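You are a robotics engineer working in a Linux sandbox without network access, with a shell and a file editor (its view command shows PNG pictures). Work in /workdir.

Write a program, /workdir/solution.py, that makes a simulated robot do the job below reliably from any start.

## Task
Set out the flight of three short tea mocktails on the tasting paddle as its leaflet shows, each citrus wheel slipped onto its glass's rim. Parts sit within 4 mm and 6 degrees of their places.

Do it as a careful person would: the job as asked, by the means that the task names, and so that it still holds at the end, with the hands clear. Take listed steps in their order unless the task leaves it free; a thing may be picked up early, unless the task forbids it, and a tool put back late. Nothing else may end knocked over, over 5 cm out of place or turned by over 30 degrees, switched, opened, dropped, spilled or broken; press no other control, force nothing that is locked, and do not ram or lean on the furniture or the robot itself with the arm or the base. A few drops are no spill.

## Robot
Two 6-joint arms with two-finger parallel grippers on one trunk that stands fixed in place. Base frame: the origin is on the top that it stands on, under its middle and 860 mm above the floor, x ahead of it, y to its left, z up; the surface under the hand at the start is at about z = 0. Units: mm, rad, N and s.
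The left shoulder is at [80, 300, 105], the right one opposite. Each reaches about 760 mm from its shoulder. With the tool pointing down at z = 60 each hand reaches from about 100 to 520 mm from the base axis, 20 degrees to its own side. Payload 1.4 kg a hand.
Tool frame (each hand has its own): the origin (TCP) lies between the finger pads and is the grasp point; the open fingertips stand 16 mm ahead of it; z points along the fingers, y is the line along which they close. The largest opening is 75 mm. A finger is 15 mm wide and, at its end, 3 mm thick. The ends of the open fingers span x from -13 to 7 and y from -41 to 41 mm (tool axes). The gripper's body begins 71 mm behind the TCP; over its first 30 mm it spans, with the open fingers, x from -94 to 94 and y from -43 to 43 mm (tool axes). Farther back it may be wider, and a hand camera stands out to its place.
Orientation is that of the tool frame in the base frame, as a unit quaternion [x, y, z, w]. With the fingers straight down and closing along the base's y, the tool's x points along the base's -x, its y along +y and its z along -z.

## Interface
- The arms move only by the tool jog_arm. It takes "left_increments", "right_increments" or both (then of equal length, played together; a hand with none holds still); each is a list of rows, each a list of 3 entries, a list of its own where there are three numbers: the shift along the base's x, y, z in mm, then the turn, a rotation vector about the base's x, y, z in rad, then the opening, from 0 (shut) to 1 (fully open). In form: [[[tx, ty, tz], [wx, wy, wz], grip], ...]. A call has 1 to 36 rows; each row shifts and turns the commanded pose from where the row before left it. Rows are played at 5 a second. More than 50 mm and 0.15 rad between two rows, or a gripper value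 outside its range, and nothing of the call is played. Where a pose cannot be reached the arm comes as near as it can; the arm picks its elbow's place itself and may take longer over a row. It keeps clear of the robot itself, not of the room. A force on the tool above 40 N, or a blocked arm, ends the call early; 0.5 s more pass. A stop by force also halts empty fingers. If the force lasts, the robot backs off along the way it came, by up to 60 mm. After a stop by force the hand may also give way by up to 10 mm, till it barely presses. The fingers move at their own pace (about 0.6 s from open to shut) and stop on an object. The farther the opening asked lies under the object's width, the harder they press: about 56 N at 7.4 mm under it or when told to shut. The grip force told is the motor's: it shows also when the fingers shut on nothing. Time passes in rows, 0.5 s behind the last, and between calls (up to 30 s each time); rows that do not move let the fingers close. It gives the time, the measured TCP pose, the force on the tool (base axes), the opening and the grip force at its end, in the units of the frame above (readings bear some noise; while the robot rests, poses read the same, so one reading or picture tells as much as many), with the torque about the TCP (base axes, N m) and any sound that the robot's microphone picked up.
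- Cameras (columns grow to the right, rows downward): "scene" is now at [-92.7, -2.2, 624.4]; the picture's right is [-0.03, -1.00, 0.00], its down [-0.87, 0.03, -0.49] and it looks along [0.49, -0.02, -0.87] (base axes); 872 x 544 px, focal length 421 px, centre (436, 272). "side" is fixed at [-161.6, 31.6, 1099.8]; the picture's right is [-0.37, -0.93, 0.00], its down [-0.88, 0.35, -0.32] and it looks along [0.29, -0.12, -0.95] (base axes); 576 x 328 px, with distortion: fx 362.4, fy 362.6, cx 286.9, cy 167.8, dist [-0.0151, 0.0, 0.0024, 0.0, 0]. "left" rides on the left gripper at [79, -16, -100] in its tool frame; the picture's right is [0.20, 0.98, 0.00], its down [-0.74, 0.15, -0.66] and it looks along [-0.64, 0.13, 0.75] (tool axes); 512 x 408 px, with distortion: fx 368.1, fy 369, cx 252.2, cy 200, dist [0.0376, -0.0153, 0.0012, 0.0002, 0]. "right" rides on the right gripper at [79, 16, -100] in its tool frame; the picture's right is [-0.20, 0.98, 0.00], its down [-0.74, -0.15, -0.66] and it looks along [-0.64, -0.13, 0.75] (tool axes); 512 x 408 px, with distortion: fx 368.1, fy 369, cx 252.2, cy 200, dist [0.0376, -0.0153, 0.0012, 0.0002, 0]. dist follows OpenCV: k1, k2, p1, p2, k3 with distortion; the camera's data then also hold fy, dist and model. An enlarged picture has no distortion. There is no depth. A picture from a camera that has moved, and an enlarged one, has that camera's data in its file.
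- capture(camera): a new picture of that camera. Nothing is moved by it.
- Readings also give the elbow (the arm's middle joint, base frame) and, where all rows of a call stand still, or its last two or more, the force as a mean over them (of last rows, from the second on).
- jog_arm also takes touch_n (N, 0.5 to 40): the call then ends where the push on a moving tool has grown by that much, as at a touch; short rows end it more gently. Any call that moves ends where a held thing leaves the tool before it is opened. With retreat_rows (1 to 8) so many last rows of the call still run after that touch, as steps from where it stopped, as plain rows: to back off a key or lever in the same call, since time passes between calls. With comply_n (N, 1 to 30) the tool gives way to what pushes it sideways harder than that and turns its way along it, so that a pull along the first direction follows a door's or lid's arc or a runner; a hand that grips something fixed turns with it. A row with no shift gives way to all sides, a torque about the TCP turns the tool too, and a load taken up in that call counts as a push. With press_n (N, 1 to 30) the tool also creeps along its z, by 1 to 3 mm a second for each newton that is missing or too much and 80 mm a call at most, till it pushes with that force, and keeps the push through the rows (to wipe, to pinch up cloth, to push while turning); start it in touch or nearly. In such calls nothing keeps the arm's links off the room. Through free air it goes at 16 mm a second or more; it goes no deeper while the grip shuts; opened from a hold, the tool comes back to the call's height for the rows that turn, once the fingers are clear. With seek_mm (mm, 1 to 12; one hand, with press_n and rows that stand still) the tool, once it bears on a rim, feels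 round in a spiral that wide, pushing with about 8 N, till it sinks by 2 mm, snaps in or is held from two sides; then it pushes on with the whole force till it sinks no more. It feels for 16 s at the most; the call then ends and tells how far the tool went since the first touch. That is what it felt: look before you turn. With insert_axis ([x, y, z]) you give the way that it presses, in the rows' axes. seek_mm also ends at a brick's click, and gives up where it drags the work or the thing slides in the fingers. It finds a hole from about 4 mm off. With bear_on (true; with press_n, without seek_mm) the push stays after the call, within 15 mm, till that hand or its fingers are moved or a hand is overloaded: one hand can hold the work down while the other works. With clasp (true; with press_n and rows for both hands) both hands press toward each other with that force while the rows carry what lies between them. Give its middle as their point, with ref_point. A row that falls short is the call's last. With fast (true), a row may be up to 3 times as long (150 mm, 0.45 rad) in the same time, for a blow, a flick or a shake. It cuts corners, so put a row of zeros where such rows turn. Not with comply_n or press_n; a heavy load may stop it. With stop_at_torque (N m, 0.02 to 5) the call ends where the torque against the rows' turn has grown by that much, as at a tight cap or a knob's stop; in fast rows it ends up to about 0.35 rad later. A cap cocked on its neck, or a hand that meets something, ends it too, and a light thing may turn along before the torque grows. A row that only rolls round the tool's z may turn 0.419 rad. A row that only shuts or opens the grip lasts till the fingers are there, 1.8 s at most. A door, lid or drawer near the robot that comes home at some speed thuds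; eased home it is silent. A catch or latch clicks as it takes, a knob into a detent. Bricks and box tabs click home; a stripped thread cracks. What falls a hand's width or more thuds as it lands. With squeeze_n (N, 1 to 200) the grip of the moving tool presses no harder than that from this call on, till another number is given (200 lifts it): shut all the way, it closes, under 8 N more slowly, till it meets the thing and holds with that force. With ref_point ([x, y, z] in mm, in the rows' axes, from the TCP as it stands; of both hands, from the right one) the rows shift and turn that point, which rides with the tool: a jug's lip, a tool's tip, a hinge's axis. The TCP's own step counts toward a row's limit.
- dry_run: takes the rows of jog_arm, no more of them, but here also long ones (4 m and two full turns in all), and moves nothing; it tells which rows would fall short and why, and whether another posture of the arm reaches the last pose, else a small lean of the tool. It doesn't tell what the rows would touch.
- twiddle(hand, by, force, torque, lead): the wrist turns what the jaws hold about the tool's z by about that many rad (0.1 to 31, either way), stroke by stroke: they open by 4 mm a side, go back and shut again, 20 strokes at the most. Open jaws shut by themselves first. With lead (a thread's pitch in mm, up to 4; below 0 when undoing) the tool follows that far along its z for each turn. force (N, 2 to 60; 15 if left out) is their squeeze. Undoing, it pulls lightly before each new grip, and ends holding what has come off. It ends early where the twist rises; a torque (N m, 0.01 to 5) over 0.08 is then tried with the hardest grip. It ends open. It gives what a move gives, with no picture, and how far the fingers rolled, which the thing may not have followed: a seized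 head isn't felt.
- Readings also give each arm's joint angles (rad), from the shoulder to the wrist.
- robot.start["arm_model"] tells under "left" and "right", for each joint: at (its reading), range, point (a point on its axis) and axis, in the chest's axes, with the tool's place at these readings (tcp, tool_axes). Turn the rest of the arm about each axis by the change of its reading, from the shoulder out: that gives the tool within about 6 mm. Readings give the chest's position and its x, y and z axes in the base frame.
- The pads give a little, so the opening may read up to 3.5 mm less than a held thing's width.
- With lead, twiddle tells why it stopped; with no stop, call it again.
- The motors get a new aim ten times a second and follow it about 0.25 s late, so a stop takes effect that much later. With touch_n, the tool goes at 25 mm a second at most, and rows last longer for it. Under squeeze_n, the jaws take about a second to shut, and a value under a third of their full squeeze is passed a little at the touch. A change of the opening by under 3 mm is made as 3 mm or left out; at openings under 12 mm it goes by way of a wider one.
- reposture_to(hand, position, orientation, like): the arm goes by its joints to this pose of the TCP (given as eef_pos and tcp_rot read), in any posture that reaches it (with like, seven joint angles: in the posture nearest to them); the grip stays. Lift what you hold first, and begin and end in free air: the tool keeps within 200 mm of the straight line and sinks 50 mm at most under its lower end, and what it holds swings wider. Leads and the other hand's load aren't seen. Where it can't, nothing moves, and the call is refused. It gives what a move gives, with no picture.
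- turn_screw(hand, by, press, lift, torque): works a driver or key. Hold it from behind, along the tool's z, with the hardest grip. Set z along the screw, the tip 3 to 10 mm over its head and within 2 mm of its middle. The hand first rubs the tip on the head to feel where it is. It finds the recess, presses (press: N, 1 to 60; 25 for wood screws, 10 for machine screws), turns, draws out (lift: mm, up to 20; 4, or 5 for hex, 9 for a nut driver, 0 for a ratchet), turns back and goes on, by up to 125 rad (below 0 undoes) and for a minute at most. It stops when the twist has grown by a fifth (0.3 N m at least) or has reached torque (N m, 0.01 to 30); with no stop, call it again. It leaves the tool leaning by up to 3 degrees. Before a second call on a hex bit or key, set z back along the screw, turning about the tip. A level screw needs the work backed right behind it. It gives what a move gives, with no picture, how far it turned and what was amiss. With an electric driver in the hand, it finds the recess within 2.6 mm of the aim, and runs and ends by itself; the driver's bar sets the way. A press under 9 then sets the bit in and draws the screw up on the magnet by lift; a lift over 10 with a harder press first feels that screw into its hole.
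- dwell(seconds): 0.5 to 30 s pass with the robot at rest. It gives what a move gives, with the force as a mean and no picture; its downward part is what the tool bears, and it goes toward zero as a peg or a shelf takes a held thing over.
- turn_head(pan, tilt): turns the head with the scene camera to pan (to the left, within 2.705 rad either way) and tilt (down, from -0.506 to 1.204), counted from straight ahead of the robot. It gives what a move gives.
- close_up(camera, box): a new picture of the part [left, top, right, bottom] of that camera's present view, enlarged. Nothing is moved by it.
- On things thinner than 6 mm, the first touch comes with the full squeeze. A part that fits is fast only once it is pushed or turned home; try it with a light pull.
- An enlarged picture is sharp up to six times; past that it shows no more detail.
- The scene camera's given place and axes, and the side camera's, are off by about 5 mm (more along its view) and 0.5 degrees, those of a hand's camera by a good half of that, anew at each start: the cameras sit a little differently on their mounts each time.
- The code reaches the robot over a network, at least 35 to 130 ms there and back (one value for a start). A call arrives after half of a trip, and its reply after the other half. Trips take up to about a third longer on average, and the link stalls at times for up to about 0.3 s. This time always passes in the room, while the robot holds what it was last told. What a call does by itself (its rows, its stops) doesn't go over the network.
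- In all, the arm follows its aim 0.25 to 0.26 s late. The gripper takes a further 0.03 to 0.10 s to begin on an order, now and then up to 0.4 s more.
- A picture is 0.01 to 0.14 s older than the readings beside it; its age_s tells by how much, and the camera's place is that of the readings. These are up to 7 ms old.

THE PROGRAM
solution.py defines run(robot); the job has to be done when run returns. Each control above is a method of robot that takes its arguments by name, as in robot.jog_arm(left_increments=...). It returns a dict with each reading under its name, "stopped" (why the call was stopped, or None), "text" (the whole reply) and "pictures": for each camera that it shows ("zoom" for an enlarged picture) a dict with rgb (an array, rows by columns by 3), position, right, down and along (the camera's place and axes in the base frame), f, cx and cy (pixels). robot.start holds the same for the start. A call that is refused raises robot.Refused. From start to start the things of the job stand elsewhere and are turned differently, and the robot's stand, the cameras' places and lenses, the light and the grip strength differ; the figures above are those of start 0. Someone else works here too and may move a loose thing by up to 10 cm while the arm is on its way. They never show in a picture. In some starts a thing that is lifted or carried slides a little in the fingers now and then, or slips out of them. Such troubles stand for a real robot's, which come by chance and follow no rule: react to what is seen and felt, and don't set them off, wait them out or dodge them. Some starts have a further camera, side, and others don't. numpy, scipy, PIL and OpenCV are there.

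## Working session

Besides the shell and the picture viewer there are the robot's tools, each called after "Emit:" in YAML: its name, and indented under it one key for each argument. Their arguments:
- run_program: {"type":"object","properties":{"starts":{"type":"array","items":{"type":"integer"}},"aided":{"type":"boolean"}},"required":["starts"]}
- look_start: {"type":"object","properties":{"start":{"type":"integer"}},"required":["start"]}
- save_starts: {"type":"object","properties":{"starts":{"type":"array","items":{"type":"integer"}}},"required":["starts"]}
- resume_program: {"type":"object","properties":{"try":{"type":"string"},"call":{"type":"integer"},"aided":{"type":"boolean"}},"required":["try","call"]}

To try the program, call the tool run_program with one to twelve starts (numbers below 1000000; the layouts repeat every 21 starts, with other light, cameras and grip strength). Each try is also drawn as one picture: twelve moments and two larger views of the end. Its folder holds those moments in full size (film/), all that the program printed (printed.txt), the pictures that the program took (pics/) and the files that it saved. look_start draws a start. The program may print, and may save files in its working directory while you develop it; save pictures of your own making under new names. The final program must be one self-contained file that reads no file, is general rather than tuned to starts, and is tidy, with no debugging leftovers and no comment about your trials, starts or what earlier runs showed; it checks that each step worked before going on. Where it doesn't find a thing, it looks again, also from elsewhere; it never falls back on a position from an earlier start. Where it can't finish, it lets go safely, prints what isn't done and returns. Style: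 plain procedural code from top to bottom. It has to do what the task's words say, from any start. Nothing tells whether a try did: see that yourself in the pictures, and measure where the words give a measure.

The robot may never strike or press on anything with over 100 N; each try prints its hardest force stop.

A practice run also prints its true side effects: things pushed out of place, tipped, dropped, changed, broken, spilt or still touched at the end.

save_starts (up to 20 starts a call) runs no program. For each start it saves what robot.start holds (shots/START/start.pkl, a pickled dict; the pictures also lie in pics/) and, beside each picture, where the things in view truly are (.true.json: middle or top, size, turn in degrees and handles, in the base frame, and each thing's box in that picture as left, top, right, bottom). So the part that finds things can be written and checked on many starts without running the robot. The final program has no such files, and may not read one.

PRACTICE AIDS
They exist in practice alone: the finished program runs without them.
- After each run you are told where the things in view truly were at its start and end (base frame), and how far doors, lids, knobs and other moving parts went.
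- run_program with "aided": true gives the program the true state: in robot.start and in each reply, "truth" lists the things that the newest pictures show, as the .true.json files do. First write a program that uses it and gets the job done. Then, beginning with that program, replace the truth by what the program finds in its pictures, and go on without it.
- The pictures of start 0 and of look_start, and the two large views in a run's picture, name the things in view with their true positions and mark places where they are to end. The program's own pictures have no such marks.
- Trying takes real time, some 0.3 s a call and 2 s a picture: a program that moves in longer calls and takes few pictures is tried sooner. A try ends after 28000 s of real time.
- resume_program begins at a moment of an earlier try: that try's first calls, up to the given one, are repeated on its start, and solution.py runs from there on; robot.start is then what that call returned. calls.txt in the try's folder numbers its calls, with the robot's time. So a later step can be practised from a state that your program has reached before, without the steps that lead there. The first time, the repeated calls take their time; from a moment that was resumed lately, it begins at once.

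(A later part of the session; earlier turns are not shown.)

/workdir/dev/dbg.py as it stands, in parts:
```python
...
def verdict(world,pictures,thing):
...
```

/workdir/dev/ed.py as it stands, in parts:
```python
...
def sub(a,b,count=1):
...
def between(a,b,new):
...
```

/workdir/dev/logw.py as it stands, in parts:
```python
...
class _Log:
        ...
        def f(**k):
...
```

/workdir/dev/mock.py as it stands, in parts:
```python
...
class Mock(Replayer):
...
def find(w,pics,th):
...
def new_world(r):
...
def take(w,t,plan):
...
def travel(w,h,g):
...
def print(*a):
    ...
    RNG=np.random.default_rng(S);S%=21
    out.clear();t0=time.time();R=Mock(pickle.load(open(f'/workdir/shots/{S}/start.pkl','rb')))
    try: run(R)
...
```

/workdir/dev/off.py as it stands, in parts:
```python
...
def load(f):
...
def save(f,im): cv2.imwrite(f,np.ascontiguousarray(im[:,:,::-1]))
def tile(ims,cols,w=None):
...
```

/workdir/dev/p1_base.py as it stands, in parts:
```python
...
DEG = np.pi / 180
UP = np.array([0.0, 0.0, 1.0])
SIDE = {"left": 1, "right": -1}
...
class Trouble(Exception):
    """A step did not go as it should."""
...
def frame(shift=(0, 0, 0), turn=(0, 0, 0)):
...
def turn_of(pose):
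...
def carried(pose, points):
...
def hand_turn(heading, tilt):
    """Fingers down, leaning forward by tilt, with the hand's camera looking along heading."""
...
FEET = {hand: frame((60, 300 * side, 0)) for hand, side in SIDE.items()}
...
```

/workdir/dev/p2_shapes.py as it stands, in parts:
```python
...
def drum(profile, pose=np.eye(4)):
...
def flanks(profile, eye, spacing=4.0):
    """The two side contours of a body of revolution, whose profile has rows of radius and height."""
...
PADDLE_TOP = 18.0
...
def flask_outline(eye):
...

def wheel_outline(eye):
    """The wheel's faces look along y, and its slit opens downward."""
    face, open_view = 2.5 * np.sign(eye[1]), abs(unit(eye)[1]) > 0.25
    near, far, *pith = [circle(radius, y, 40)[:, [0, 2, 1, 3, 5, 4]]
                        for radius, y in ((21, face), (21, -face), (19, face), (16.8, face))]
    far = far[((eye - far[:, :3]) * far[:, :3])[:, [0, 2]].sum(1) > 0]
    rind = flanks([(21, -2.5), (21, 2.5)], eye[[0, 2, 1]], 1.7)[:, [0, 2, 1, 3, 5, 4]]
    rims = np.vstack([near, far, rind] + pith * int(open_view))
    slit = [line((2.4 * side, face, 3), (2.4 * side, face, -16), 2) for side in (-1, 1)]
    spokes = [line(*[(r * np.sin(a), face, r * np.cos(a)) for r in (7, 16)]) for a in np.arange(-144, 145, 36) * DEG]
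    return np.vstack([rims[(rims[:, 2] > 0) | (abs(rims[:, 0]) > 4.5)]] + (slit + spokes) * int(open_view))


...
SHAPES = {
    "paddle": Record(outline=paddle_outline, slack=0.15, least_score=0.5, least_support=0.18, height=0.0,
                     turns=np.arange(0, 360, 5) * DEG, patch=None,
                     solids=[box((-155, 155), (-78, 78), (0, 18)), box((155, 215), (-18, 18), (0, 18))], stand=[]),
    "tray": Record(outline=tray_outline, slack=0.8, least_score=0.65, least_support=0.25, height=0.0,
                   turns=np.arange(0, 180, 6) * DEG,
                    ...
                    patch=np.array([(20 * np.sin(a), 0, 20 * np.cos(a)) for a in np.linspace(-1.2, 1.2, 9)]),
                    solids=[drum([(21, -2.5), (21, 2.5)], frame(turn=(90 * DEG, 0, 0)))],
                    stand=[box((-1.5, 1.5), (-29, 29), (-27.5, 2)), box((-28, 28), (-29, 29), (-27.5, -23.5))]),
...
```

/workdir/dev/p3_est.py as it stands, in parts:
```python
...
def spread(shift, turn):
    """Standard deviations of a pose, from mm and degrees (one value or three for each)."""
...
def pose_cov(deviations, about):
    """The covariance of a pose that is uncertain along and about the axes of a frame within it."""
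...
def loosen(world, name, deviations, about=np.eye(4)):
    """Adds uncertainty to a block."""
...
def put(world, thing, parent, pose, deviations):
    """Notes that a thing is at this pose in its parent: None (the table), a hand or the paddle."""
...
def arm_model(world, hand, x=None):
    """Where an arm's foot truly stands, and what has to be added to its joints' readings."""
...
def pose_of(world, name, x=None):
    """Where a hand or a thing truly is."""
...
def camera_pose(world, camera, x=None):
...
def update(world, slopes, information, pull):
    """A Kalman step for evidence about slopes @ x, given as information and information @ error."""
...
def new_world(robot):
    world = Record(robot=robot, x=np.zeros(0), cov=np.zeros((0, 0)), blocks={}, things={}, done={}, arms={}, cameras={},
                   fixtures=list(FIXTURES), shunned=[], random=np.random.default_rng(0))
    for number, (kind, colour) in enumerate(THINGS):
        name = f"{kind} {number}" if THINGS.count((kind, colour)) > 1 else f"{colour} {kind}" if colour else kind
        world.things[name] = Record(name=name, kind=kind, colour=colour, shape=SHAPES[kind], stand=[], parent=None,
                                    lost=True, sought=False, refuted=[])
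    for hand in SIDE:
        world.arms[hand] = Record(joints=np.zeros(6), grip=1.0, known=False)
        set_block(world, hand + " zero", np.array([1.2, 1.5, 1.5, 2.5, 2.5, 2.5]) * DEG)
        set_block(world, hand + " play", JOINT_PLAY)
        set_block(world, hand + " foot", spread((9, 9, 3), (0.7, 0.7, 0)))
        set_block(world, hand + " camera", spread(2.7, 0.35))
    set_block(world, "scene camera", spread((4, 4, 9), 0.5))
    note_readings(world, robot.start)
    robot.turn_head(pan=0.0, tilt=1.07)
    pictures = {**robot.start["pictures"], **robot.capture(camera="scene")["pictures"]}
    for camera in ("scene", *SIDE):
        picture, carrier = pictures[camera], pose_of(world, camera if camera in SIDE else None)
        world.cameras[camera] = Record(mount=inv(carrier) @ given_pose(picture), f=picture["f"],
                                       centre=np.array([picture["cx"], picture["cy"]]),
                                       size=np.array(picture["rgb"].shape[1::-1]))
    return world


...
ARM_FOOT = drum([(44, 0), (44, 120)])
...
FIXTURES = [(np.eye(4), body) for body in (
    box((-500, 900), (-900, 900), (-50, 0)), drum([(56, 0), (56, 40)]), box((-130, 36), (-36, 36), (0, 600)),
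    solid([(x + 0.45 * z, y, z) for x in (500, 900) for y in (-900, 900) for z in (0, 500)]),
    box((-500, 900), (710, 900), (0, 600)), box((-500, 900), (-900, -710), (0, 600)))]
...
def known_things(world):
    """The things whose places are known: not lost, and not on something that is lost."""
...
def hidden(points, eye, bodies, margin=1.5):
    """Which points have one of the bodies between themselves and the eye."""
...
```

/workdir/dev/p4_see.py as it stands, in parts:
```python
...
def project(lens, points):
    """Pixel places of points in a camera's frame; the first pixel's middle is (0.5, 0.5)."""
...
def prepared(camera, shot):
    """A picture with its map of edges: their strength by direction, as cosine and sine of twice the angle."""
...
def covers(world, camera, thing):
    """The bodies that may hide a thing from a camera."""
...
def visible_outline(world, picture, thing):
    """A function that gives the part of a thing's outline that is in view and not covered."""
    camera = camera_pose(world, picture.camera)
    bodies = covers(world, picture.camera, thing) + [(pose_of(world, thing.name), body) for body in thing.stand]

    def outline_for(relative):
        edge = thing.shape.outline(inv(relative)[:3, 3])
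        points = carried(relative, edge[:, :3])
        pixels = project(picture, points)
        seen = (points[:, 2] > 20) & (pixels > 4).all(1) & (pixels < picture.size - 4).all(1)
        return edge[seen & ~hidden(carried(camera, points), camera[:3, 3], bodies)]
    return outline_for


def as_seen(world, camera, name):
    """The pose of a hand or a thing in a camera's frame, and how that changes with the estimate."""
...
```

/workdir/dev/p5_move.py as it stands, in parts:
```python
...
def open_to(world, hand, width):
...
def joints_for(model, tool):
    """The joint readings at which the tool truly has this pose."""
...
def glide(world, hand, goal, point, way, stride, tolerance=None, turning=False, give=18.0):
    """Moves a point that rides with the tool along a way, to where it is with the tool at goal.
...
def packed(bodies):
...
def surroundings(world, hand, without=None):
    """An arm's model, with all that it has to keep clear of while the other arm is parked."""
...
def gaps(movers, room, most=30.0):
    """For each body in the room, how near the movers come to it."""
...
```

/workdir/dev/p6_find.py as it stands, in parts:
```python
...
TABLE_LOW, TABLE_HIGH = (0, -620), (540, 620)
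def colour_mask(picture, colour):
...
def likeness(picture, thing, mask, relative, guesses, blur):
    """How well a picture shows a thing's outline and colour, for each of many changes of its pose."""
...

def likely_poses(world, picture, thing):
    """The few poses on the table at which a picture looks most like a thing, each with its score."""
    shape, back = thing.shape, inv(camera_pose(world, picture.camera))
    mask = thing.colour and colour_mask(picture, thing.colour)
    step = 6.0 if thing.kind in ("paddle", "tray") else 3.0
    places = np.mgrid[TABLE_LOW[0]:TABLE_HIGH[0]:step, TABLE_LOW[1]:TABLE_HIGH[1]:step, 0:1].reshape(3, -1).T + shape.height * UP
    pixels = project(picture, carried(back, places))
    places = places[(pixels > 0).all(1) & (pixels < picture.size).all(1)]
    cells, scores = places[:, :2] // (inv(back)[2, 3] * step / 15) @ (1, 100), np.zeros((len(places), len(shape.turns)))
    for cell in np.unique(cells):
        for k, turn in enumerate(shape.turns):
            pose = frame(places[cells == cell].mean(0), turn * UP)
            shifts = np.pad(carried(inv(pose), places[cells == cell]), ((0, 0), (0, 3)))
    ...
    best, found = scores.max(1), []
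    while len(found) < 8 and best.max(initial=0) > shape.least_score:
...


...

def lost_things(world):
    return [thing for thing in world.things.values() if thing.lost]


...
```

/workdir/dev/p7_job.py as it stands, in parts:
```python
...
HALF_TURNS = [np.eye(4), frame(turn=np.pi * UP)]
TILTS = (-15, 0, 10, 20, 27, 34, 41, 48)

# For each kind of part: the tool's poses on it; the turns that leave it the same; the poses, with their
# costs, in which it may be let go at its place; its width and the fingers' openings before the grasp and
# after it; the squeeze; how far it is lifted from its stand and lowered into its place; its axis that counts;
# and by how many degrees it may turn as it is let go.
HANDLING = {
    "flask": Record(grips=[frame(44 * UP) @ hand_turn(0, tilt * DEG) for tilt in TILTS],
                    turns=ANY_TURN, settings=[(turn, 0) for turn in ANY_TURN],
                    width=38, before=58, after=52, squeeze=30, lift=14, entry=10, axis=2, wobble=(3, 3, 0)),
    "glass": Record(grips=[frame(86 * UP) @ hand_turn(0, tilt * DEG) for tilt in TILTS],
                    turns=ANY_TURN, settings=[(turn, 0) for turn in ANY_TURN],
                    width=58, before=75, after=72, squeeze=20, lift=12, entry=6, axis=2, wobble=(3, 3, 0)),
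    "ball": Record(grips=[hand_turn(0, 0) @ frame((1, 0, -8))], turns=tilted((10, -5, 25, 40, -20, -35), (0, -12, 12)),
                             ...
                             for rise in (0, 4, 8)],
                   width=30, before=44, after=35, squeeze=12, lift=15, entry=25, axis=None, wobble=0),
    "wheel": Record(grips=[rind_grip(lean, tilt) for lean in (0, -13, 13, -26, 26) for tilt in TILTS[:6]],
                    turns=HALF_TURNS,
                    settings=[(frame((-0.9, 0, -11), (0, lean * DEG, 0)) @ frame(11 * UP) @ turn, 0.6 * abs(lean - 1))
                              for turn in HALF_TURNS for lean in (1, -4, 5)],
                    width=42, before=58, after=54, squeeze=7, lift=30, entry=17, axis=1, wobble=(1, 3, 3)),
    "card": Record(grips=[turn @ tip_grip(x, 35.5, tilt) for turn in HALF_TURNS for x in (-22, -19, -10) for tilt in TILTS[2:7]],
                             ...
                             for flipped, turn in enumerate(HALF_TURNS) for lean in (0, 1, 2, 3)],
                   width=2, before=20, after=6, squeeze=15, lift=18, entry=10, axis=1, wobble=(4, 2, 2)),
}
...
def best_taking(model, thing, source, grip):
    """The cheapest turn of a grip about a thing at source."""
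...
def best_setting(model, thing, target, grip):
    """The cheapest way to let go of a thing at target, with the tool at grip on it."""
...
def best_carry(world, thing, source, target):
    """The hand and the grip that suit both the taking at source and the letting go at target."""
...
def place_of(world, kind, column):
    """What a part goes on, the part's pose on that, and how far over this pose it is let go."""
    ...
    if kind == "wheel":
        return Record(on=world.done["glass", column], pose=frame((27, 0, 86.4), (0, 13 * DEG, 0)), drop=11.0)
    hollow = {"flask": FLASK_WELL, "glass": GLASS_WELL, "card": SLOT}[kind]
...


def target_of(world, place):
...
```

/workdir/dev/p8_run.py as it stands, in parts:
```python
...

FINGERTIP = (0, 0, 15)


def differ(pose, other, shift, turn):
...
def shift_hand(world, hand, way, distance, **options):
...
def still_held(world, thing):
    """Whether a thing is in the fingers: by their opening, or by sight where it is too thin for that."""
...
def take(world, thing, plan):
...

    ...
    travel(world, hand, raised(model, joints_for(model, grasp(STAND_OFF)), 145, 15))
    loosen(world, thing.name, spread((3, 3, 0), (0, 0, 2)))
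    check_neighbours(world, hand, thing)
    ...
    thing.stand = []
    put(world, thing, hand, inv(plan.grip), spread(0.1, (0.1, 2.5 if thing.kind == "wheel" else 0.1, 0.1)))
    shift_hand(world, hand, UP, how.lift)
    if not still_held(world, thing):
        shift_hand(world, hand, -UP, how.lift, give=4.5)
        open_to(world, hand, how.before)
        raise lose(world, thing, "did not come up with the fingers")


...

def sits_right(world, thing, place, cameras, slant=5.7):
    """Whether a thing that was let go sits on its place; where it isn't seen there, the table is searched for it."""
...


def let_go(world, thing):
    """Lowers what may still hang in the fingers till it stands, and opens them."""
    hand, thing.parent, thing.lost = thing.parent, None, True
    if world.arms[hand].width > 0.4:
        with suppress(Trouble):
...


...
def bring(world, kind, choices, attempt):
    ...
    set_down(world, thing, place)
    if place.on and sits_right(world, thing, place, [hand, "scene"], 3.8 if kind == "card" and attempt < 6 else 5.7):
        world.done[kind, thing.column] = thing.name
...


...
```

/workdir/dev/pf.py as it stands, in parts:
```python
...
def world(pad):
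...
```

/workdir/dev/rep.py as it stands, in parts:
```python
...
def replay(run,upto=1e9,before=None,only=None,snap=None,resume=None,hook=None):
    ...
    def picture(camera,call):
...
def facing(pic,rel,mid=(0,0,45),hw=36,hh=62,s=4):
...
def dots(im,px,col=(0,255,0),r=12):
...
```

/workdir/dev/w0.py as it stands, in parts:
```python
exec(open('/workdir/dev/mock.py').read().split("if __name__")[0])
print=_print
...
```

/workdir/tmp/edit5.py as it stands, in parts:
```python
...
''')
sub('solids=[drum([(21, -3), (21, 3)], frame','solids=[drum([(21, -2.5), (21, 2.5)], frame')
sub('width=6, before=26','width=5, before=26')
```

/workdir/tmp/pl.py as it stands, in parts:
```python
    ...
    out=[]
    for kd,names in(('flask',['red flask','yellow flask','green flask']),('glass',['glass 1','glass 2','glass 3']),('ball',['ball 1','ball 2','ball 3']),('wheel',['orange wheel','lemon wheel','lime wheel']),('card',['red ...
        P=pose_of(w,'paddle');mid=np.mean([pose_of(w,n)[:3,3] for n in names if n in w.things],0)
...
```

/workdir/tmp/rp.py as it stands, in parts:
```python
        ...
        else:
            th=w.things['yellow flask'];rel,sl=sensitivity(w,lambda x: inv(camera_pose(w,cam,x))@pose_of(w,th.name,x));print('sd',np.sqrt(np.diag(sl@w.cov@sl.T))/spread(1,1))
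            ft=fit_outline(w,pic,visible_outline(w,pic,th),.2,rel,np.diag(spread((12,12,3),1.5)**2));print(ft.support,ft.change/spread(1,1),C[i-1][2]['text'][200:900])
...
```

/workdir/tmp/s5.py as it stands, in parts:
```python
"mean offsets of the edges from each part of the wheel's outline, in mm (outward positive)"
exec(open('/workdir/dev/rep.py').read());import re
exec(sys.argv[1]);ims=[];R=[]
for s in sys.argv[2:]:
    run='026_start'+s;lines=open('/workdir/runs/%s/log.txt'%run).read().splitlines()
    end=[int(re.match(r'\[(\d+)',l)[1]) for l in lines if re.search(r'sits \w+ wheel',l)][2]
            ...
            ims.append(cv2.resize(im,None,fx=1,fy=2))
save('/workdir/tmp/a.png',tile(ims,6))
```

```bash
cd /workdir; export OMP_NUM_THREADS=1 OPENBLAS_NUM_THREADS=1; cat dev/ed.py; sed -n 25,117p dev/p1_base.py | grep -n -A8 -E "def hand_turn|LIMITS|RANGE|def joint_room" | head -50; sed -n 1,60p dev/mock.py | cut -c1-220
```

```text
import glob
def sub(a,b,count=1):
    hits=[f for f in glob.glob('/workdir/dev/p[0-9]_*.py') if a in open(f).read()]
    assert len(hits)==1,(hits,a);s=open(hits[0]).read();assert count==0 or s.count(a)==count,(s.count(a),a);open(hits[0],'w').write(s.replace(a,b))
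def between(a,b,new):
    "replace from a up to (not including) b; b=None: to the end of the file"
    hits=[f for f in glob.glob('/workdir/dev/p[0-9]_*.py') if a in open(f).read()]
    assert len(hits)==1,(hits,a);s=open(hits[0]).read();i=s.index(a);j=len(s) if b is None else s.index(b,i+1);open(hits[0],'w').write(s[:i]+new+s[j:])
41:def hand_turn(heading, tilt):
42-    """Fingers down, leaning forward by tilt, with the hand's camera looking along heading."""
43-    return frame(turn=heading * UP) @ frame(turn=(0, np.pi - tilt, 0))
44-
45-
46-# ---------------------------------------------------------------- the arms
47-
48-# Joints: swing, shoulder, elbow, wrist pitch, wrist yaw, roll.
49-LINKS = np.array([264.0, 252.3, 73.7])
--
89:def joint_room(joints):
90-    """How far the nearest joint is from its limit; negative where the pose is out of reach."""
91-    return -1.0 if np.isnan(joints).any() else np.minimum(joints - JOINT_LOW, JOINT_HIGH - joints).min()
92-
93-
"mock.py [-m] starts...: kinematic dry run of the whole job (no vision), to test the planner. -m: things displaced by up to 10 cm"
exec(open('/workdir/dev/off.py').read())
import traceback
class Mock(Replayer):
    def __init__(s,start):
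        s.start=s.scene=start;s.q={h:read_joints(h,start) for h in SIDE};s.cmd={h:forward(FEET[h],s.q[h]) for h in SIDE};s.w={h:75. for h in SIDE};s.rows=0;s.calls=0;s.hold=0
    def reply(s):
        r={'stopped':None}
        for h in SIDE:
            a,b,c,d,e,f=s.q[h];sg=SIDE[h]
            r[h+'_joint angles']=[-sg*a,b,0,c,d,np.pi/2-sg*e,-sg*f];r[h+'_eef_pos']=s.cmd[h][:3,3].copy();r[h+'_width']=s.w[h];r[h+'_grasp_force']=10
        return r
    def jog_arm(s,**k):
        s.calls+=1
        for h in SIDE:
            for t,w,g in k.get(h+'_increments',[]):
                assert norm(t)<50 and norm(w)<.15
                s.cmd[h]=frame(s.cmd[h][:3,3]+t,w)@frame(turn=turn_of(s.cmd[h]));s.q[h]=inverse(FEET[h],s.cmd[h]);s.w[h]=75*g if g else s.hold-1;s.rows+=1
                if joint_room(s.q[h])<-0.003: out.append('LIMIT%.2f'%joint_room(s.q[h]))
        return s.reply()
def find(w,pics,th):
    th.stand=th.shape.stand
    if hasattr(th,'pose'): put(w,th,None,th.pose,spread(.1,.1));return
    t=match_truth(w,shot_truth(S)).get(th.name)
    if t is None:
        if th.kind=='ball': put(w,th,None,frame((100,430,15)),spread(.1,.1))
        return
    P=truth_pose(t)
    if MOVE and th.kind in('flask','glass','ball'):
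        T=shot_truth(S);others=[b for o in known_things(w) for b in thing_bodies(w,[o])]+[(truth_pose(u),b) for u in T if u is not t and u['centre']!=t['centre'] and kind_of(u['name']) in SHAPES for b in SHAPES[kind_of(u
        if RNG.random()<.4:
          for _ in range(30):
            a=RNG.uniform(0,7);Q=frame(RNG.uniform(50,100)*np.array([np.cos(a),np.sin(a),0]))@P
            if gaps([(Q,b) for b in th.shape.solids],packed(others)).min()>15 and Q[0,3]>30: P=Q;break
    put(w,th,None,P,spread(.1,.1))
def take_picture(*a): return None
def verdict(*a,**k): return True
def observe_fingers(*a): return True
def search(w,u):
    for t in lost_things(w): t.sought=True
_take=take;_travel=travel;_nw=new_world;_bs=best_setting;_sd=set_down;out=[]
def new_world(r):
    global W;W=_nw(r);return W
def take(w,t,plan):
    w.robot.hold=HANDLING[t.kind].width;out.append('%s%d%s%d/%.0f'%(t.kind[0],t.column,plan.hand[0].upper(),round(np.arccos(-(plan.turn @ plan.grip)[2, 2]) / DEG),plan.cost));return _take(w,t,plan)
def set_down(w,t,p):
    _sd(w,t,p)
    if p.on is None: out.append('RELAY')
    elif t.kind=='card': out[-1]+='l%.0f'%(lean_of(t.pose)/DEG)+'F'*int(t.pose[0,0]<0)
def travel(w,h,g):
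    global LAST;LAST=(h,g);t=time.time();r=_travel(w,h,g)
    if time.time()-t>4: out.append('(%.0fs)'%(time.time()-t))
    return r
_print=print
def print(*a):
    if 'is set out' not in a[0]: out.append('{%s}'%a[0])
if __name__=='__main__':
  MOVE='-m' in sys.argv
  for S in [int(a) for a in sys.argv[1:] if a[0]!='-']:
    RNG=np.random.default_rng(S);S%=21
```

```bash
cd /workdir; export OMP_NUM_THREADS=1 OPENBLAS_NUM_THREADS=1
PYTHONPATH=dev python3 - <<'E'
from ed import *
sub("face, open_view = 2.5 * np.sign(eye[1])","face, open_view = 3.0 * np.sign(eye[1])")
sub("flanks([(21, -2.5), (21, 2.5)], eye","flanks([(21, -3), (21, 3)], eye")
sub("drum([(21, -2.5), (21, 2.5)], frame","drum([(21, -3), (21, 3)], frame")
sub('''    bodies = covers(world, picture.camera, thing) + [(pose_of(world, thing.name), body) for body in thing.stand]

    def outline_for(relative):
        edge = thing.shape.outline(inv(relative)[:3, 3])
''','''    bodies = covers(world, picture.camera, thing) + [(pose_of(world, thing.name), body) for body in thing.stand]
    squash = WHEEL_SQUASH if thing.kind == "wheel" and thing.parent in SIDE else 1.0

    def outline_for(relative):
        edge = thing.shape.outline(inv(relative)[:3, 3]) * (squash, 1, 1, 1, 1, 1)
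''')
sub('''def wheel_outline(eye):''','''# The share of its width that a wheel keeps between the fingers.
WHEEL_SQUASH = 0.963


def wheel_outline(eye):''')
sub('''    put(world, thing, hand, inv(plan.grip), spread(0.1, (0.1, 2.5 if thing.kind == "wheel" else 0.1, 0.1)))
    shift_hand(world, hand, UP, how.lift)
    if not still_held(world, thing):
        shift_hand(world, hand, -UP, how.lift, give=4.5)
''','''    way_out = source[:3, 2] if thing.kind == "wheel" else UP
    put(world, thing, hand, inv(plan.grip), spread(0.1, (0.1, 2.5 if thing.kind == "wheel" else 0.1, 0.1)))
    shift_hand(world, hand, way_out, how.lift)
    if not still_held(world, thing):
        shift_hand(world, hand, -way_out, how.lift, give=4.5)
''')
E
grep -n "JOINT_LOW\b.*=\|JOINT_HIGH.*=" dev/p1_base.py; sed -n 60,70p dev/mock.py | cut -c1-250
cat > tmp/l1.py <<'E'
src=open('/workdir/dev/mock.py').read();exec(src[:src.index("if __name__=='__main__'")]);print=_print
MOVE=0;RNG=np.random.default_rng(int(sys.argv[1]))
G=[(z,t) for z in (44,30,78) for t in (-60,-50,-42,42,50,60,70)]
for S in map(int,sys.argv[2:]):
    w=new_world(Mock(pickle.load(open(f'/workdir/shots/{S}/start.pkl','rb'))))
    for th in lost_things(w): find(w,[],th)
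    th=w.things['yellow flask'];home=pose_of(w,th.name);target=target_of(w,place_of(w,'flask',1));n=0
    while n<6:
        at=home[:2,3]+(target-home)[:2,3]*RNG.uniform(0,.6)+RNG.normal(0,50,2);yaw=RNG.uniform(0,360)
        room=surroundings(w,'left',th).room
        for z in (20,38):
            P=frame((*at,z),yaw*DEG*UP)@frame(turn=(0,90*DEG,0))@frame(-35*UP)
            if gaps([(P,b) for b in th.shape.solids],room).min()>0.3: break
        else: continue
        n+=1;res=[]
        for z_,t in G:
            HANDLING['flask'].grips=[frame(z_*UP)@hand_turn(0,t*DEG)]
            ok=[h for h in SIDE if best_taking(surroundings(w,h,th),th,P,HANDLING['flask'].grips[0]).cost<np.inf]
            if ok:
                d=best_carry(w,th,P,target).cost
                res.append('%d/%d%s'%(z_,t,'D' if d<np.inf else 'S' if any(best_carry(w,th,P,frame((x,y,0))).cost<np.inf for x,y in [home[:2,3]]+[(RNG.uniform(120,480),RNG.uniform(-300,300)) for _ in range(12)]) else '-'))
        print(S,at.round(),z,round(yaw),' '.join(res),flush=True)
E
(timeout 500 python3 tmp/l1.py 1 0 3 > tmp/e1.txt 2>&1 &) ; timeout 500 python3 tmp/l1.py 2 1 13; sleep 10; cat tmp/e1.txt
```

```text
77:JOINT_LOW = np.array([-2.5, -1.53, 0.68, -1.535, -1.53, -2.06])
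78:JOINT_HIGH = np.array([2.5, 2.05, 3.05, 1.535, 1.53, 2.06])
    RNG=np.random.default_rng(S);S%=21
    out.clear();t0=time.time();R=Mock(pickle.load(open(f'/workdir/shots/{S}/start.pkl','rb')))
    try: run(R)
    except Exception as e:
        out.append('!! '+traceback.format_exc()[-700:])
    _print(S,' '.join(out)[:900],'%.0fs'%(time.time()-t0),R.calls,flush=True)
1 [ 151. -415.] 20 33 
1 [ 285. -339.] 38 20 44/-60- 44/-50D 44/70- 30/-60- 30/-50- 30/60- 30/70- 78/70D
1 [ 184. -349.] 20 249 44/70- 30/70- 78/70D
1 [ 303. -302.] 38 4 44/70- 30/70-
1 [ 145. -389.] 20 131 
1 [ 171. -330.] 20 116 
13 [ 338. -199.] 38 305 44/70- 30/70-
13 [ 363. -122.] 38 80 44/-60- 44/-50D 44/-42D 30/-60- 30/-50- 30/-42D 78/-60D 78/-50D 78/-42D
13 [ 371. -208.] 38 71 44/-60- 44/-50D 44/-42D 44/70- 30/-60- 30/-50- 30/-42D 30/60- 30/70-
13 [ 414. -229.] 20 300 30/70-
13 [ 404. -190.] 20 212 44/-60- 44/-50D 30/-60- 30/-50-
13 [ 447. -219.] 20 141 44/-60- 44/-50D 44/60D 44/70- 30/-60- 30/-50- 78/-60D 78/-50D 78/60D 78/70D
0 [ 312. -388.] 20 147 44/-60- 78/-60D 78/-50D 78/-42D
0 [ 292. -172.] 38 330 44/60- 44/70- 30/60- 30/70- 78/60D 78/70D
0 [ 314. -162.] 38 273 44/-60- 44/-50D 44/-42D 44/70- 30/-60- 30/-50- 30/-42D 30/60- 30/70- 78/-60D 78/-50D 78/-42D 78/70D
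0 [ 343. -320.] 38 222 44/-60- 44/-50D 44/-42D 44/42D 44/50D 44/60- 44/70- 30/-50- 30/-42D 30/60- 78/-60D 78/-50D 78/-42D 78/42D 78/50D 78/60D 78/70D
0 [ 354. -318.] 38 195 44/-60- 44/-50D 44/-42D 30/-60- 30/-50- 30/-42D 78/-60D 78/-50D 78/-42D
0 [ 360. -190.] 38 7 
3 [ 386. -412.] 20 59 30/-60- 78/70D
3 [ 358. -266.] 38 194 44/-60- 44/-50D 44/-42D 30/-60- 30/-50- 30/-42D 78/-60D 78/-50D 78/-42D
3 [ 411. -223.] 38 141 44/-60- 44/-50D 44/-42D 44/50D 44/60- 44/70- 30/-60- 30/-50- 30/-42D 30/50D 30/60- 30/70- 78/-60D 78/-50D 78/-42D 78/50D 78/60D 78/70D
3 [ 381. -339.] 38 333 
3 [ 444. -482.] 20 329 
3 [ 352. -427.] 38 321 
```

```bash
cd /workdir; export OMP_NUM_THREADS=1 OPENBLAS_NUM_THREADS=1; mkdir -p bak_ctx9a; cp dev/p[0-9]_*.py bak_ctx9a/
PYTHONPATH=dev python3 - <<'E'
from ed import *
between("def likely_poses(world, picture, thing):","def lost_things(world):",'''def likely_poses(world, picture, thing, rests):
    """The few poses at which a picture looks most like a thing that rests in one of these ways, each with its score."""
    back, mask = inv(camera_pose(world, picture.camera)), thing.colour and colour_mask(picture, thing.colour)
    step = 6.0 if thing.kind in ("paddle", "tray") else 3.0
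    places = np.mgrid[TABLE_LOW[0]:TABLE_HIGH[0]:step, TABLE_LOW[1]:TABLE_HIGH[1]:step, 0:1].reshape(3, -1).T
    pixels = project(picture, carried(back, places + rests[0][2, 3] * UP))
    places = places[(pixels > 0).all(1) & (pixels < picture.size).all(1)]
    cells, scores = places[:, :2] // (inv(back)[2, 3] * step / 15) @ (1, 100), np.zeros((len(places), len(rests)))
    for cell in np.unique(cells):
        middle = places[cells == cell].mean(0)
        for k, rest in enumerate(rests):
            relative = back @ frame(middle) @ rest
            shifts = np.pad((places[cells == cell] - middle) @ rest[:3, :3], ((0, 0), (0, 3)))
            scores[cells == cell, k] = likeness(picture, thing, mask, relative, shifts, 0.45 * step * picture.f / relative[2, 3])
    best, found = scores.max(1), []
    while len(found) < 8 and best.max(initial=0) > thing.shape.least_score:
        index = best.argmax()
        found.append((best[index], frame(places[index]) @ rests[scores[index].argmax()]))
        best[norm(places - places[index], axis=1) < 5 * step] = 0
    return found


def level_axes(pose):
    """The table's axes in the frame of a thing with this pose."""
    return frame(turn=-turn_of(pose))


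def find_resting(world, pictures, thing, rests, play):
    """Searches pictures for a thing that rests in one of these ways, give or take so many mm and degrees."""
    others = [other for other in known_things(world) if other.parent not in SIDE]
    taken = packed([(pose_of(world, other.name), body) for other in others for body in other.shape.solids]
                   + FIXTURES[:3] + [(foot, ARM_FOOT) for foot in FEET.values()])
    found = []
    for picture in pictures:
        eye, bodies = camera_pose(world, picture.camera)[:3, 3], covers(world, picture.camera, thing)
        for score, pose in likely_poses(world, picture, thing, rests):
            covered = hidden(carried(pose, thing.shape.outline(carried(inv(pose), eye))[:, :3]), eye, bodies).mean()
            score -= 0.1 * sum(norm(pose[:3, 3] - place) < 12 for place in thing.refuted)
            if covered < 0.6 and -6 < gaps([(pose, body) for body in thing.shape.solids], taken).min() < 10:
                found.append((score, pose, picture))
    for score, pose, picture in sorted(found, key=lambda entry: -entry[0]):
        thing.stand = thing.shape.stand
        put(world, thing, None, pose, spread(0, 0))
        loosen(world, thing.name, spread((50, 50, play), (play, play, 20)), level_axes(pose))
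        seen_within = pose_cov(spread((4, 4, 1e3), (1e3, 1e3, 4)), level_axes(pose))
        update(world, as_seen(world, picture.camera, thing.name)[1], inv(seen_within), np.zeros(6))
        if score > thing.shape.least_score - 0.1 and verdict(world, [picture], thing):
            return
    thing.lost = True


FLASK_ON_SIDE = [frame(19 * UP, heading * DEG * UP) @ frame((-35, 0, 0), (0, 90 * DEG, 0)) for heading in range(0, 360, 10)]


def find(world, pictures, thing):
    """Notes where pictures show a lost thing; a flask that was dropped may be on its side or on the paddle."""
    upright = [frame(thing.shape.height * UP, turn * UP) for turn in thing.shape.turns]
    find_resting(world, pictures, thing, upright, 0.015)
    if thing.lost and thing.dropped and thing.kind == "flask":
        rests = [frame(height * UP) @ rest for height in (0, PADDLE_TOP) for rest in upright + FLASK_ON_SIDE]
        find_resting(world, pictures, thing, rests, 2.0)


''')
sub("lost=True, sought=False, refuted=[])","lost=True, sought=False, dropped=False, refuted=[])")
sub("hand, thing.parent, thing.lost = thing.parent, None, True\n","hand, thing.parent, thing.lost, thing.dropped = thing.parent, None, True, True\n")
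sub("loosen(world, thing.name, spread((3, 3, 0), (0, 0, 2)))","loosen(world, thing.name, spread((3, 3, 0), (0, 0, 2)), level_axes(source))")
sub('grips=[frame(44 * UP) @ hand_turn(0, tilt * DEG) for tilt in TILTS],','grips=[frame(44 * UP) @ hand_turn(0, tilt * DEG) for tilt in TILTS + (-42, -50, 58)],')
E
grep -n -E "^\[(14[5-9]|15[0-9]|16[0-9]|17[0-9])\]" runs/022_start1/log.txt | cut -c1-120 | head -20; sed -n 150,175p runs/022_start1/calls.txt | cut -c1-110
```

```text
193:[146]   glide -0.0 0.5 in 6
195:[149] Trying again: the right arm was stopped: stopped in row 6 (right hand): the held thing left the tool; the comm
198:[151] The red flask has slipped out of the fingers.
199:[158]   survey ['red flask']
200:[160]   travel right [ -84.9 -511.9  218.9] miss [-1.7  1.  -3.7]
241:[165]   find red flask LOST
242:[168]   travel left [317.2 301.1 235.6] miss [-1.7  2.5  1.9]
243:[169]   travel right [ 319.2 -299.8  224.7] miss [ 1.  -0.1 -2.1]
244:[174]   find red flask LOST
245:[177]   travel left [-105.8  516.8  232.3] miss [-1.4 -0.9  2.3]
246:[179]   travel right [ 155.5 -474.6  211.7] miss [ 0.2 -4.1 -0. ]
150 233.5 s jog_arm
151 233.6 s close_up
152 234.7 s jog_arm
153 235.4 s jog_arm
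154 236.2 s jog_arm
155 237.0 s jog_arm
156 237.9 s jog_arm
157 238.7 s jog_arm
158 239.4 s jog_arm
159 247.5 s jog_arm
160 251.1 s jog_arm
161 253.3 s jog_arm
162 255.4 s jog_arm
163 255.5 s close_up
164 255.7 s close_up
165 255.8 s close_up
166 261.0 s jog_arm
167 263.2 s jog_arm
168 269.1 s jog_arm
169 275.0 s jog_arm
170 277.2 s jog_arm
171 279.4 s jog_arm
172 279.4 s close_up
173 279.6 s close_up
174 279.8 s close_up
175 282.5 s jog_arm
```

```bash
cd /workdir; export OMP_NUM_THREADS=1 OPENBLAS_NUM_THREADS=1
cat > tmp/l2.py <<'E'
exec(open('/workdir/dev/rep.py').read())
ims=[]
for run,name,upto in (('022_start1','red flask',165),('023_start13','yellow flask',None),('026_start38','green flask',None)):
    import re
    if upto is None: upto=[int(m[1]) for m in re.finditer(r'\[(\d+)\]\s+find '+name,open('/workdir/runs/%s/log.txt'%run).read()) if int(m[1])>100][0]
    for r in replay(run,upto=upto): w=r.w
    C=w.C;pics=[]
    for c in range(upto-2,upto+1):
        sh=dict(C[c][2]['pictures']['zoom']);sh['rgb']=cv2.imread(C[c][3])[:,:,::-1].copy();pics.append(prepared('scene',sh))
    th=w.things[name];th.lost=True;th.parent=None;th.dropped=True
    T=[t for t in C[upto-3][2]['truth'] if t['name'].startswith(name.split()[0]) and 'flask' in t['name']][0]
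    for mode in (0,1):
        th.lost=True;t0=time.time();_last.clear()
        if mode: find_resting(w,pics,th,[frame(h*UP)@r for h in (0,18) for r in [np.eye(4)]+FLASK_ON_SIDE],2.)
        else: find(w,pics,th)
        print(run,mode,th.lost,carried(pose_of(w,name),(0,0,48.5)),pose_of(w,name)[:3,2],T['centre'],T['tilt'],[round(f.support,2) for f in _last if f],'%.1fs'%(time.time()-t0))
    for p in pics:
        rel=inv(camera_pose(w,'scene'))@pose_of(w,name);u=project(p,carried(rel,(0,0,48)))
        if (u>0).all() and (u<p.size).all():
            im,to=facing(p,rel,(0,0,48),70,70,3);ims+=[im.copy(),dots(im,to(flask_outline(inv(rel)[:3,3])[:,:3]))];break
save('/workdir/tmp/a.png',tile(ims,6,260))
E
python3 tmp/l2.py
```

```text
022_start1 0 True [  1.92   0.42 -13.81] [-0.16  0.03 -0.99] [361.0, -47.0, 37.0] 90 [] 18.0s
022_start1 1 True [  1.92   0.42 -13.81] [-0.16  0.03 -0.99] [361.0, -47.0, 37.0] 90 [] 12.1s
023_start13 0 False [ 470.74 -215.09   48.5 ] [-0. -0.  1.] [476.0, -210.0, 49.0] 0 [np.float64(0.41)] 0.4s
023_start13 1 False [ 471.14 -215.18   48.17] [-0.01 -0.    1.  ] [476.0, -210.0, 49.0] 0 [np.float64(0.43)] 10.6s
026_start38 0 False [ 274.3  -355.66   48.5 ] [-0.  0.  1.] [279.0, -356.0, 49.0] 0 [np.float64(0.44)] 0.3s
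026_start38 1 False [ 274.24 -355.63   48.69] [-0.01  0.01  1.  ] [279.0, -356.0, 49.0] 0 [np.float64(0.48)] 10.7s
```

View /workdir/tmp/a.png

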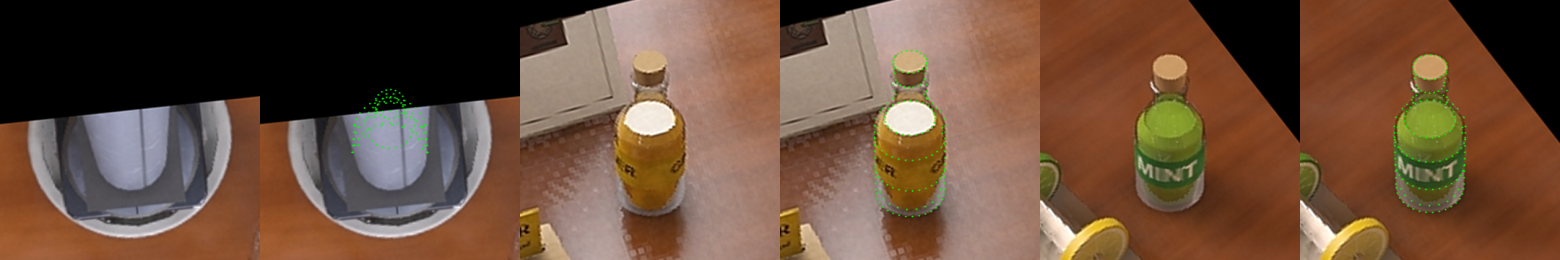

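```bash
cd /workdir; export OMP_NUM_THREADS=1 OPENBLAS_NUM_THREADS=1
cat > tmp/l3.py <<'E'
exec(open('/workdir/dev/rep.py').read())
run,name,upto='022_start1','red flask',165
for r in replay(run,upto=upto): w=r.w
C=w.C;c=163
sh=dict(C[c][2]['pictures']['zoom']);sh['rgb']=cv2.imread(C[c][3])[:,:,::-1].copy();p=prepared('scene',sh)
th=w.things[name];th.lost=True;th.parent=None
SHAPES['flask'].least_score=0.1
F=likely_poses(w,p,th,[frame(h*UP)@r for h in (18,) for r in FLASK_ON_SIDE])
for s,P in F: print(round(s,2),carried(P,(0,0,48.5)),P[:3,2])
rel=inv(camera_pose(w,'scene'))@frame((358,-47,37));im,to=facing(p,rel,(0,0,0),80,80,4)
P=F[0][1];e=flask_outline(inv(inv(camera_pose(w,'scene'))@P)[:3,3])
save('/workdir/tmp/a.png',tile([im.copy(),dots(im,to(carried(inv(frame((358,-47,37)))@P,e[:,:3])))],2))
E
python3 tmp/l3.py
```

```text
0.25 [359.25 -49.69  37.  ] [-0.5  -0.87  0.  ]
0.2 [337.71 -38.66  37.  ] [-0.98  0.17  0.  ]
0.18 [335.25 -40.69  37.  ] [-0.5  -0.87  0.  ]
0.15 [380.69   4.75  37.  ] [0.87 0.5  0.  ]
0.14 [ 464.68 -111.34   37.  ] [ 0.64 -0.77  0.  ]
0.13 [392.68  -6.66  37.  ] [0.64 0.77 0.  ]
0.13 [446.25 -71.31  37.  ] [-0.5   0.87  0.  ]
0.12 [373.34 -61.68  37.  ] [ 0.77 -0.64  0.  ]
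```

View /workdir/tmp/a.png

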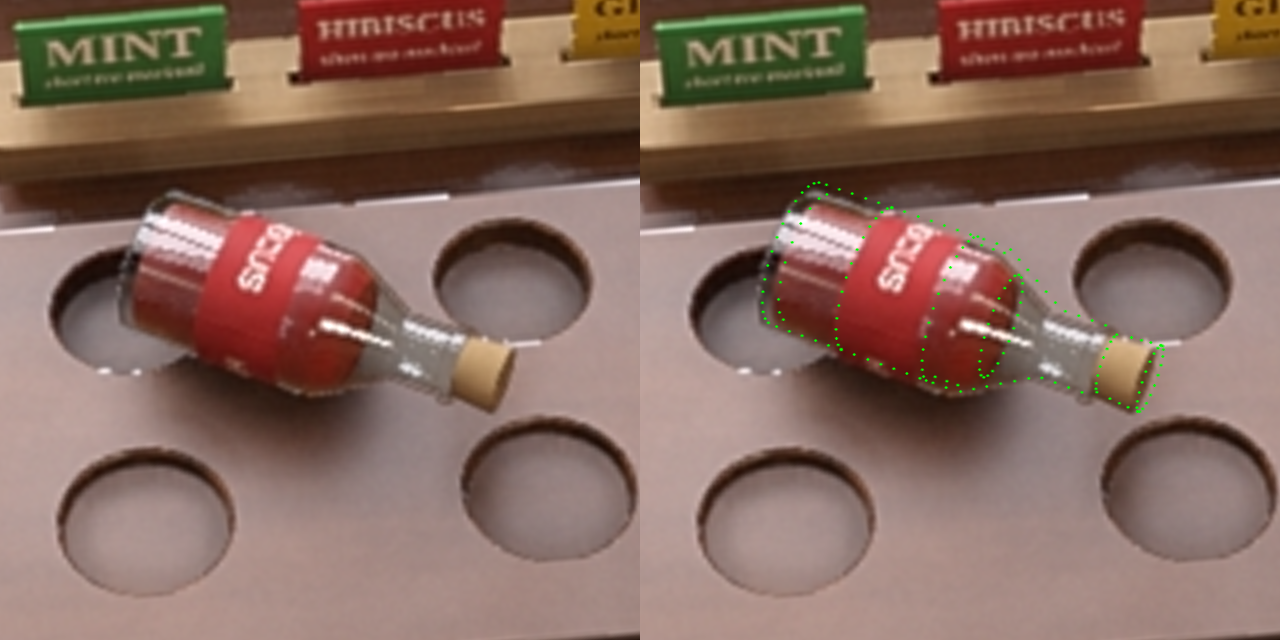

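```bash
cd /workdir; export OMP_NUM_THREADS=1 OPENBLAS_NUM_THREADS=1
PYTHONPATH=dev python3 - <<'E'
from ed import *
sub("def likely_poses(world, picture, thing, rests):","def likely_poses(world, picture, thing, rests, least_score):")
sub("best.max(initial=0) > thing.shape.least_score:","best.max(initial=0) > least_score:")
sub("def find_resting(world, pictures, thing, rests, play):","def find_resting(world, pictures, thing, rests, play, least_score):")
sub("likely_poses(world, picture, thing, rests):\n","likely_poses(world, picture, thing, rests, least_score):\n")
sub("if score > thing.shape.least_score - 0.1 and","if score > least_score - 0.1 and")
sub("upright, 0.015)","upright, 0.015, thing.shape.least_score)")
sub("thing, rests, 2.0)","thing, rests, 2.0, 0.21)")
sub("for heading in range(0, 360, 10)]","for heading in range(0, 360, 8)]")
E
cat > tmp/l2.py <<'E'
exec(open('/workdir/dev/rep.py').read());import re,copy
for a in sys.argv[1:]:
    run,col=a.split(',');name=col+' flask'
    upto=[int(m[1]) for m in re.finditer(r'\[(\d+)\]\s+find '+name,open('/workdir/runs/%s/log.txt'%run).read())];upto=([u for u in upto if u>100]+upto)[0]
    for r in replay(run,upto=upto): w=r.w
    C=w.C;pics=[]
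    for c in range(upto-2,upto+1):
        sh=dict(C[c][2]['pictures']['zoom']);sh['rgb']=cv2.imread(C[c][3])[:,:,::-1].copy();pics.append(prepared('scene',sh))
    th=w.things[name];th.lost=True;th.parent=None;th.dropped=True
    T=[t for t in C[upto-3][2]['truth'] if t['name'].startswith(col) and 'flask' in t['name']][0]
    for mode in (0,1):
        if mode: th=copy.copy(th);th.name='ghost';w.things['ghost']=th
        th.lost=True;t0=time.time();_last.clear();find(w,pics,th)
        print(run,th.name,'lost' if th.lost else (carried(pose_of(w,th.name),(0,0,48.5)),pose_of(w,th.name)[:3,2]),T['centre'],T['tilt'],[float(round(f.support,2)) for f in _last if f],'%.1fs'%(time.time()-t0),flush=True)
E
(python3 tmp/l2.py 026_start23,red 026_start33,yellow 026_start34,green 026_start35,red 026_start36,yellow > tmp/e1.txt 2>&1 &); python3 tmp/l2.py 022_start1,red 023_start13,yellow 026_start38,green 026_start39,red 026_start40,yellow; cat tmp/e1.txt
```

```text
022_start1 red flask (array([357.29, -47.89,  38.11]), array([-0.51, -0.86,  0.02])) [361.0, -47.0, 37.0] 90 [0.15, 0.34] 15.7s
022_start1 ghost lost [361.0, -47.0, 37.0] 90 [0.07, 0.04, 0.0] 16.7s
023_start13 yellow flask (array([ 470.74, -215.09,   48.5 ]), array([-0., -0.,  1.])) [476.0, -210.0, 49.0] 0 [0.41] 0.4s
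023_start13 ghost (array([ 449.04, -207.12,   68.82]), array([ 0.03, -0.01,  1.  ])) [476.0, -210.0, 49.0] 0 [0.31] 16.2s
026_start38 green flask (array([ 274.3 , -355.66,   48.5 ]), array([-0.,  0.,  1.])) [279.0, -356.0, 49.0] 0 [0.44] 0.3s
026_start38 ghost (array([ 258.93, -340.81,   68.21]), array([ 0.03, -0.03,  1.  ])) [279.0, -356.0, 49.0] 0 [0.34] 15.5s
026_start39 red flask (array([ 444.16, -200.13,   48.5 ]), array([-0.,  0.,  1.])) [445.0, -203.0, 49.0] 0 [0.38] 0.4s
026_start39 ghost (array([ 420.47, -191.45,   68.54]), array([ 0.04, -0.01,  1.  ])) [445.0, -203.0, 49.0] 0 [0.33] 17.1s
026_start40 yellow flask (array([ 280.62, -264.21,   48.5 ]), array([0., 0., 1.])) [282.0, -264.0, 49.0] 0 [0.38] 0.5s
026_start40 ghost lost [282.0, -264.0, 49.0] 0 [] 23.3s
026_start23 red flask (array([ 143.54, -228.69,   48.5 ]), array([-0.,  0.,  1.])) [146.0, -229.0, 49.0] 0 [0.42] 0.5s
026_start23 ghost lost [146.0, -229.0, 49.0] 0 [] 14.8s
026_start33 yellow flask (array([ 444.67, -234.89,   48.5 ]), array([-0.,  0.,  1.])) [442.0, -233.0, 49.0] 0 [0.46] 0.4s
026_start33 ghost (array([ 422.3 , -224.87,   68.96]), array([ 0.01, -0.  ,  1.  ])) [442.0, -233.0, 49.0] 0 [0.31] 15.9s
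026_start34 green flask (array([ 157.2 , -321.24,   48.5 ]), array([-0.,  0.,  1.])) [162.0, -332.0, 49.0] 0 [0.37] 0.3s
026_start34 ghost lost [162.0, -332.0, 49.0] 0 [] 17.1s
026_start35 red flask (array([ 430.1 , -308.05,   48.5 ]), array([-0.,  0.,  1.])) [436.0, -309.0, 49.0] 0 [0.37] 0.4s
026_start35 ghost (array([ 407.63, -294.58,   68.94]), array([ 0.01, -0.01,  1.  ])) [436.0, -309.0, 49.0] 0 [0.27] 16.8s
026_start36 yellow flask (array([ 453.28, -121.7 ,   48.5 ]), array([-0., -0.,  1.])) [453.0, -119.0, 49.0] 0 [0.35] 0.4s
026_start36 ghost (array([ 432.11, -116.56,   68.97]), array([ 0.04, -0.02,  1.  ])) [453.0, -119.0, 49.0] 0 [0.32] 17.6s
```

```bash
cd /workdir; export OMP_NUM_THREADS=1 OPENBLAS_NUM_THREADS=1
PYTHONPATH=dev python3 - <<'E'
from ed import *
sub("TILTS = (-15, 0, 10, 20, 27, 34, 41, 48)\n","TILTS = (-15, 0, 10, 20, 27, 34, 41, 48)\nWHEEL_DROP = 6.0\n")
sub('''settings=[(frame((-0.9, 0, -11), (0, lean * DEG, 0)) @ frame(11 * UP) @ turn, 0.6 * abs(lean - 1))
                              for turn in HALF_TURNS for lean in (1, -4, 5)],''','''settings=[(frame((-0.9, 0, -WHEEL_DROP), (0, lean * DEG, 0)) @ frame(WHEEL_DROP * UP) @ turn, abs(lean - 1))
                              for turn in HALF_TURNS for lean in (1, -3, 4)],''')
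sub("lift=30, entry=17, axis=1","lift=30, entry=28 - WHEEL_DROP, axis=1")
sub("(0, 13 * DEG, 0)), drop=11.0)","(0, 13 * DEG, 0)), drop=WHEEL_DROP)")
sub('''3.8 if kind == "card" and attempt < 6 else 5.7):''','''HANDLING[kind].slant if attempt < 6 else MOST_SLANT):''')
sub("def sits_right(world, thing, place, cameras, slant=5.7):","def sits_right(world, thing, place, cameras, slant=MOST_SLANT):")
sub("FINGERTIP = (0, 0, 15)\n","FINGERTIP = (0, 0, 15)\nMOST_SLANT = 5.7\n")
sub("entry=10, axis=2, wobble=(3, 3, 0))","entry=10, axis=2, wobble=(3, 3, 0), slant=5.7)")
sub("entry=6, axis=2, wobble=(3, 3, 0))","entry=6, axis=2, wobble=(3, 3, 0), slant=5.7)")
sub("axis=None, wobble=0)","axis=None, wobble=0, slant=None)")
sub("axis=1, wobble=(1, 3, 3))","axis=1, wobble=(1, 3, 3), slant=5.2)")
sub("axis=1, wobble=(4, 2, 2))","axis=1, wobble=(4, 2, 2), slant=3.8)")
sub("# and by how many degrees it may turn as it is let go.","# by how many degrees it may turn as it is let go; and from which slant on it is set again.")
E
cat > dev/exp14.py <<'E'

_X=Record(laid=False,wheels=0);_bring=bring;_sits=sits_right
def bring(world,kind,choices,attempt):
    if not _X.laid:
        _X.laid=True;rng=np.random.default_rng(int(abs(pose_of(world,'paddle')[1,3])*100))
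        thing=world.things[('red','yellow','green')[rng.integers(3)]+' flask'];thing.column=0
        if not thing.lost:
            home=pose_of(world,thing.name);room=surroundings(world,'left',thing).room;mid=pose_of(world,'paddle')[:2,3]
            for _ in range(60):
                at=home[:2,3]+(mid-home[:2,3])*rng.uniform(0,.7)+rng.normal(0,50,2);rest=FLASK_ON_SIDE[rng.integers(len(FLASK_ON_SIDE))]
                P=next((P for P in (frame((*at,z))@rest for z in (2,20)) if gaps([(P,b) for b in thing.shape.solids],room).min()>1.2),None)
                if P is None or np.sort(gaps([(P,b) for b in thing.shape.solids],room))[1]<15: continue
                plan=best_carry(world,thing,home,P)
                if plan.cost<np.inf:
                    print('LAY',thing.name,P[:3,3],P[:3,2]);take(world,thing,plan);hand=plan.hand
                    s=best_setting(surroundings(world,hand),thing,P,plan.grip)
                    goal=P@s.setting@plan.grip
                    travel(world,hand,joints_for(arm_model(world,hand),frame(15*UP)@goal))
                    glide(world,hand,goal,(0,0,0),-UP,3.0,give=4.5)
                    open_to(world,hand,52);thing.parent,thing.lost,thing.dropped=None,True,True
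                    shift_hand(world,hand,-pose_of(world,hand)[:3,2],60)
                    raise Trouble('laid down')
    _bring(world,kind,choices,attempt)
def sits_right(world,thing,place,*a):
    r=_sits(world,thing,place,*a)
    if thing.kind=='wheel':
        _X.wheels+=1
        if _X.wheels==3: print('FORCED');return False
    return r
E
cat > tmp/m14.py <<'E'
src=open('/workdir/dev/mock.py').read();i=src.index("if __name__=='__main__'");exec(src[:i]);exec(open('/workdir/dev/exp14.py').read());exec(src[i:].replace('out.clear();','out.clear();_X.laid=False;_X.wheels=0;'))
E
(timeout 550 python3 tmp/m14.py 0 2 4 > tmp/e1.txt 2>&1 &); timeout 550 python3 tmp/m14.py 1 3 7; sleep 5; cat tmp/e1.txt
```

```text
(no output)
```

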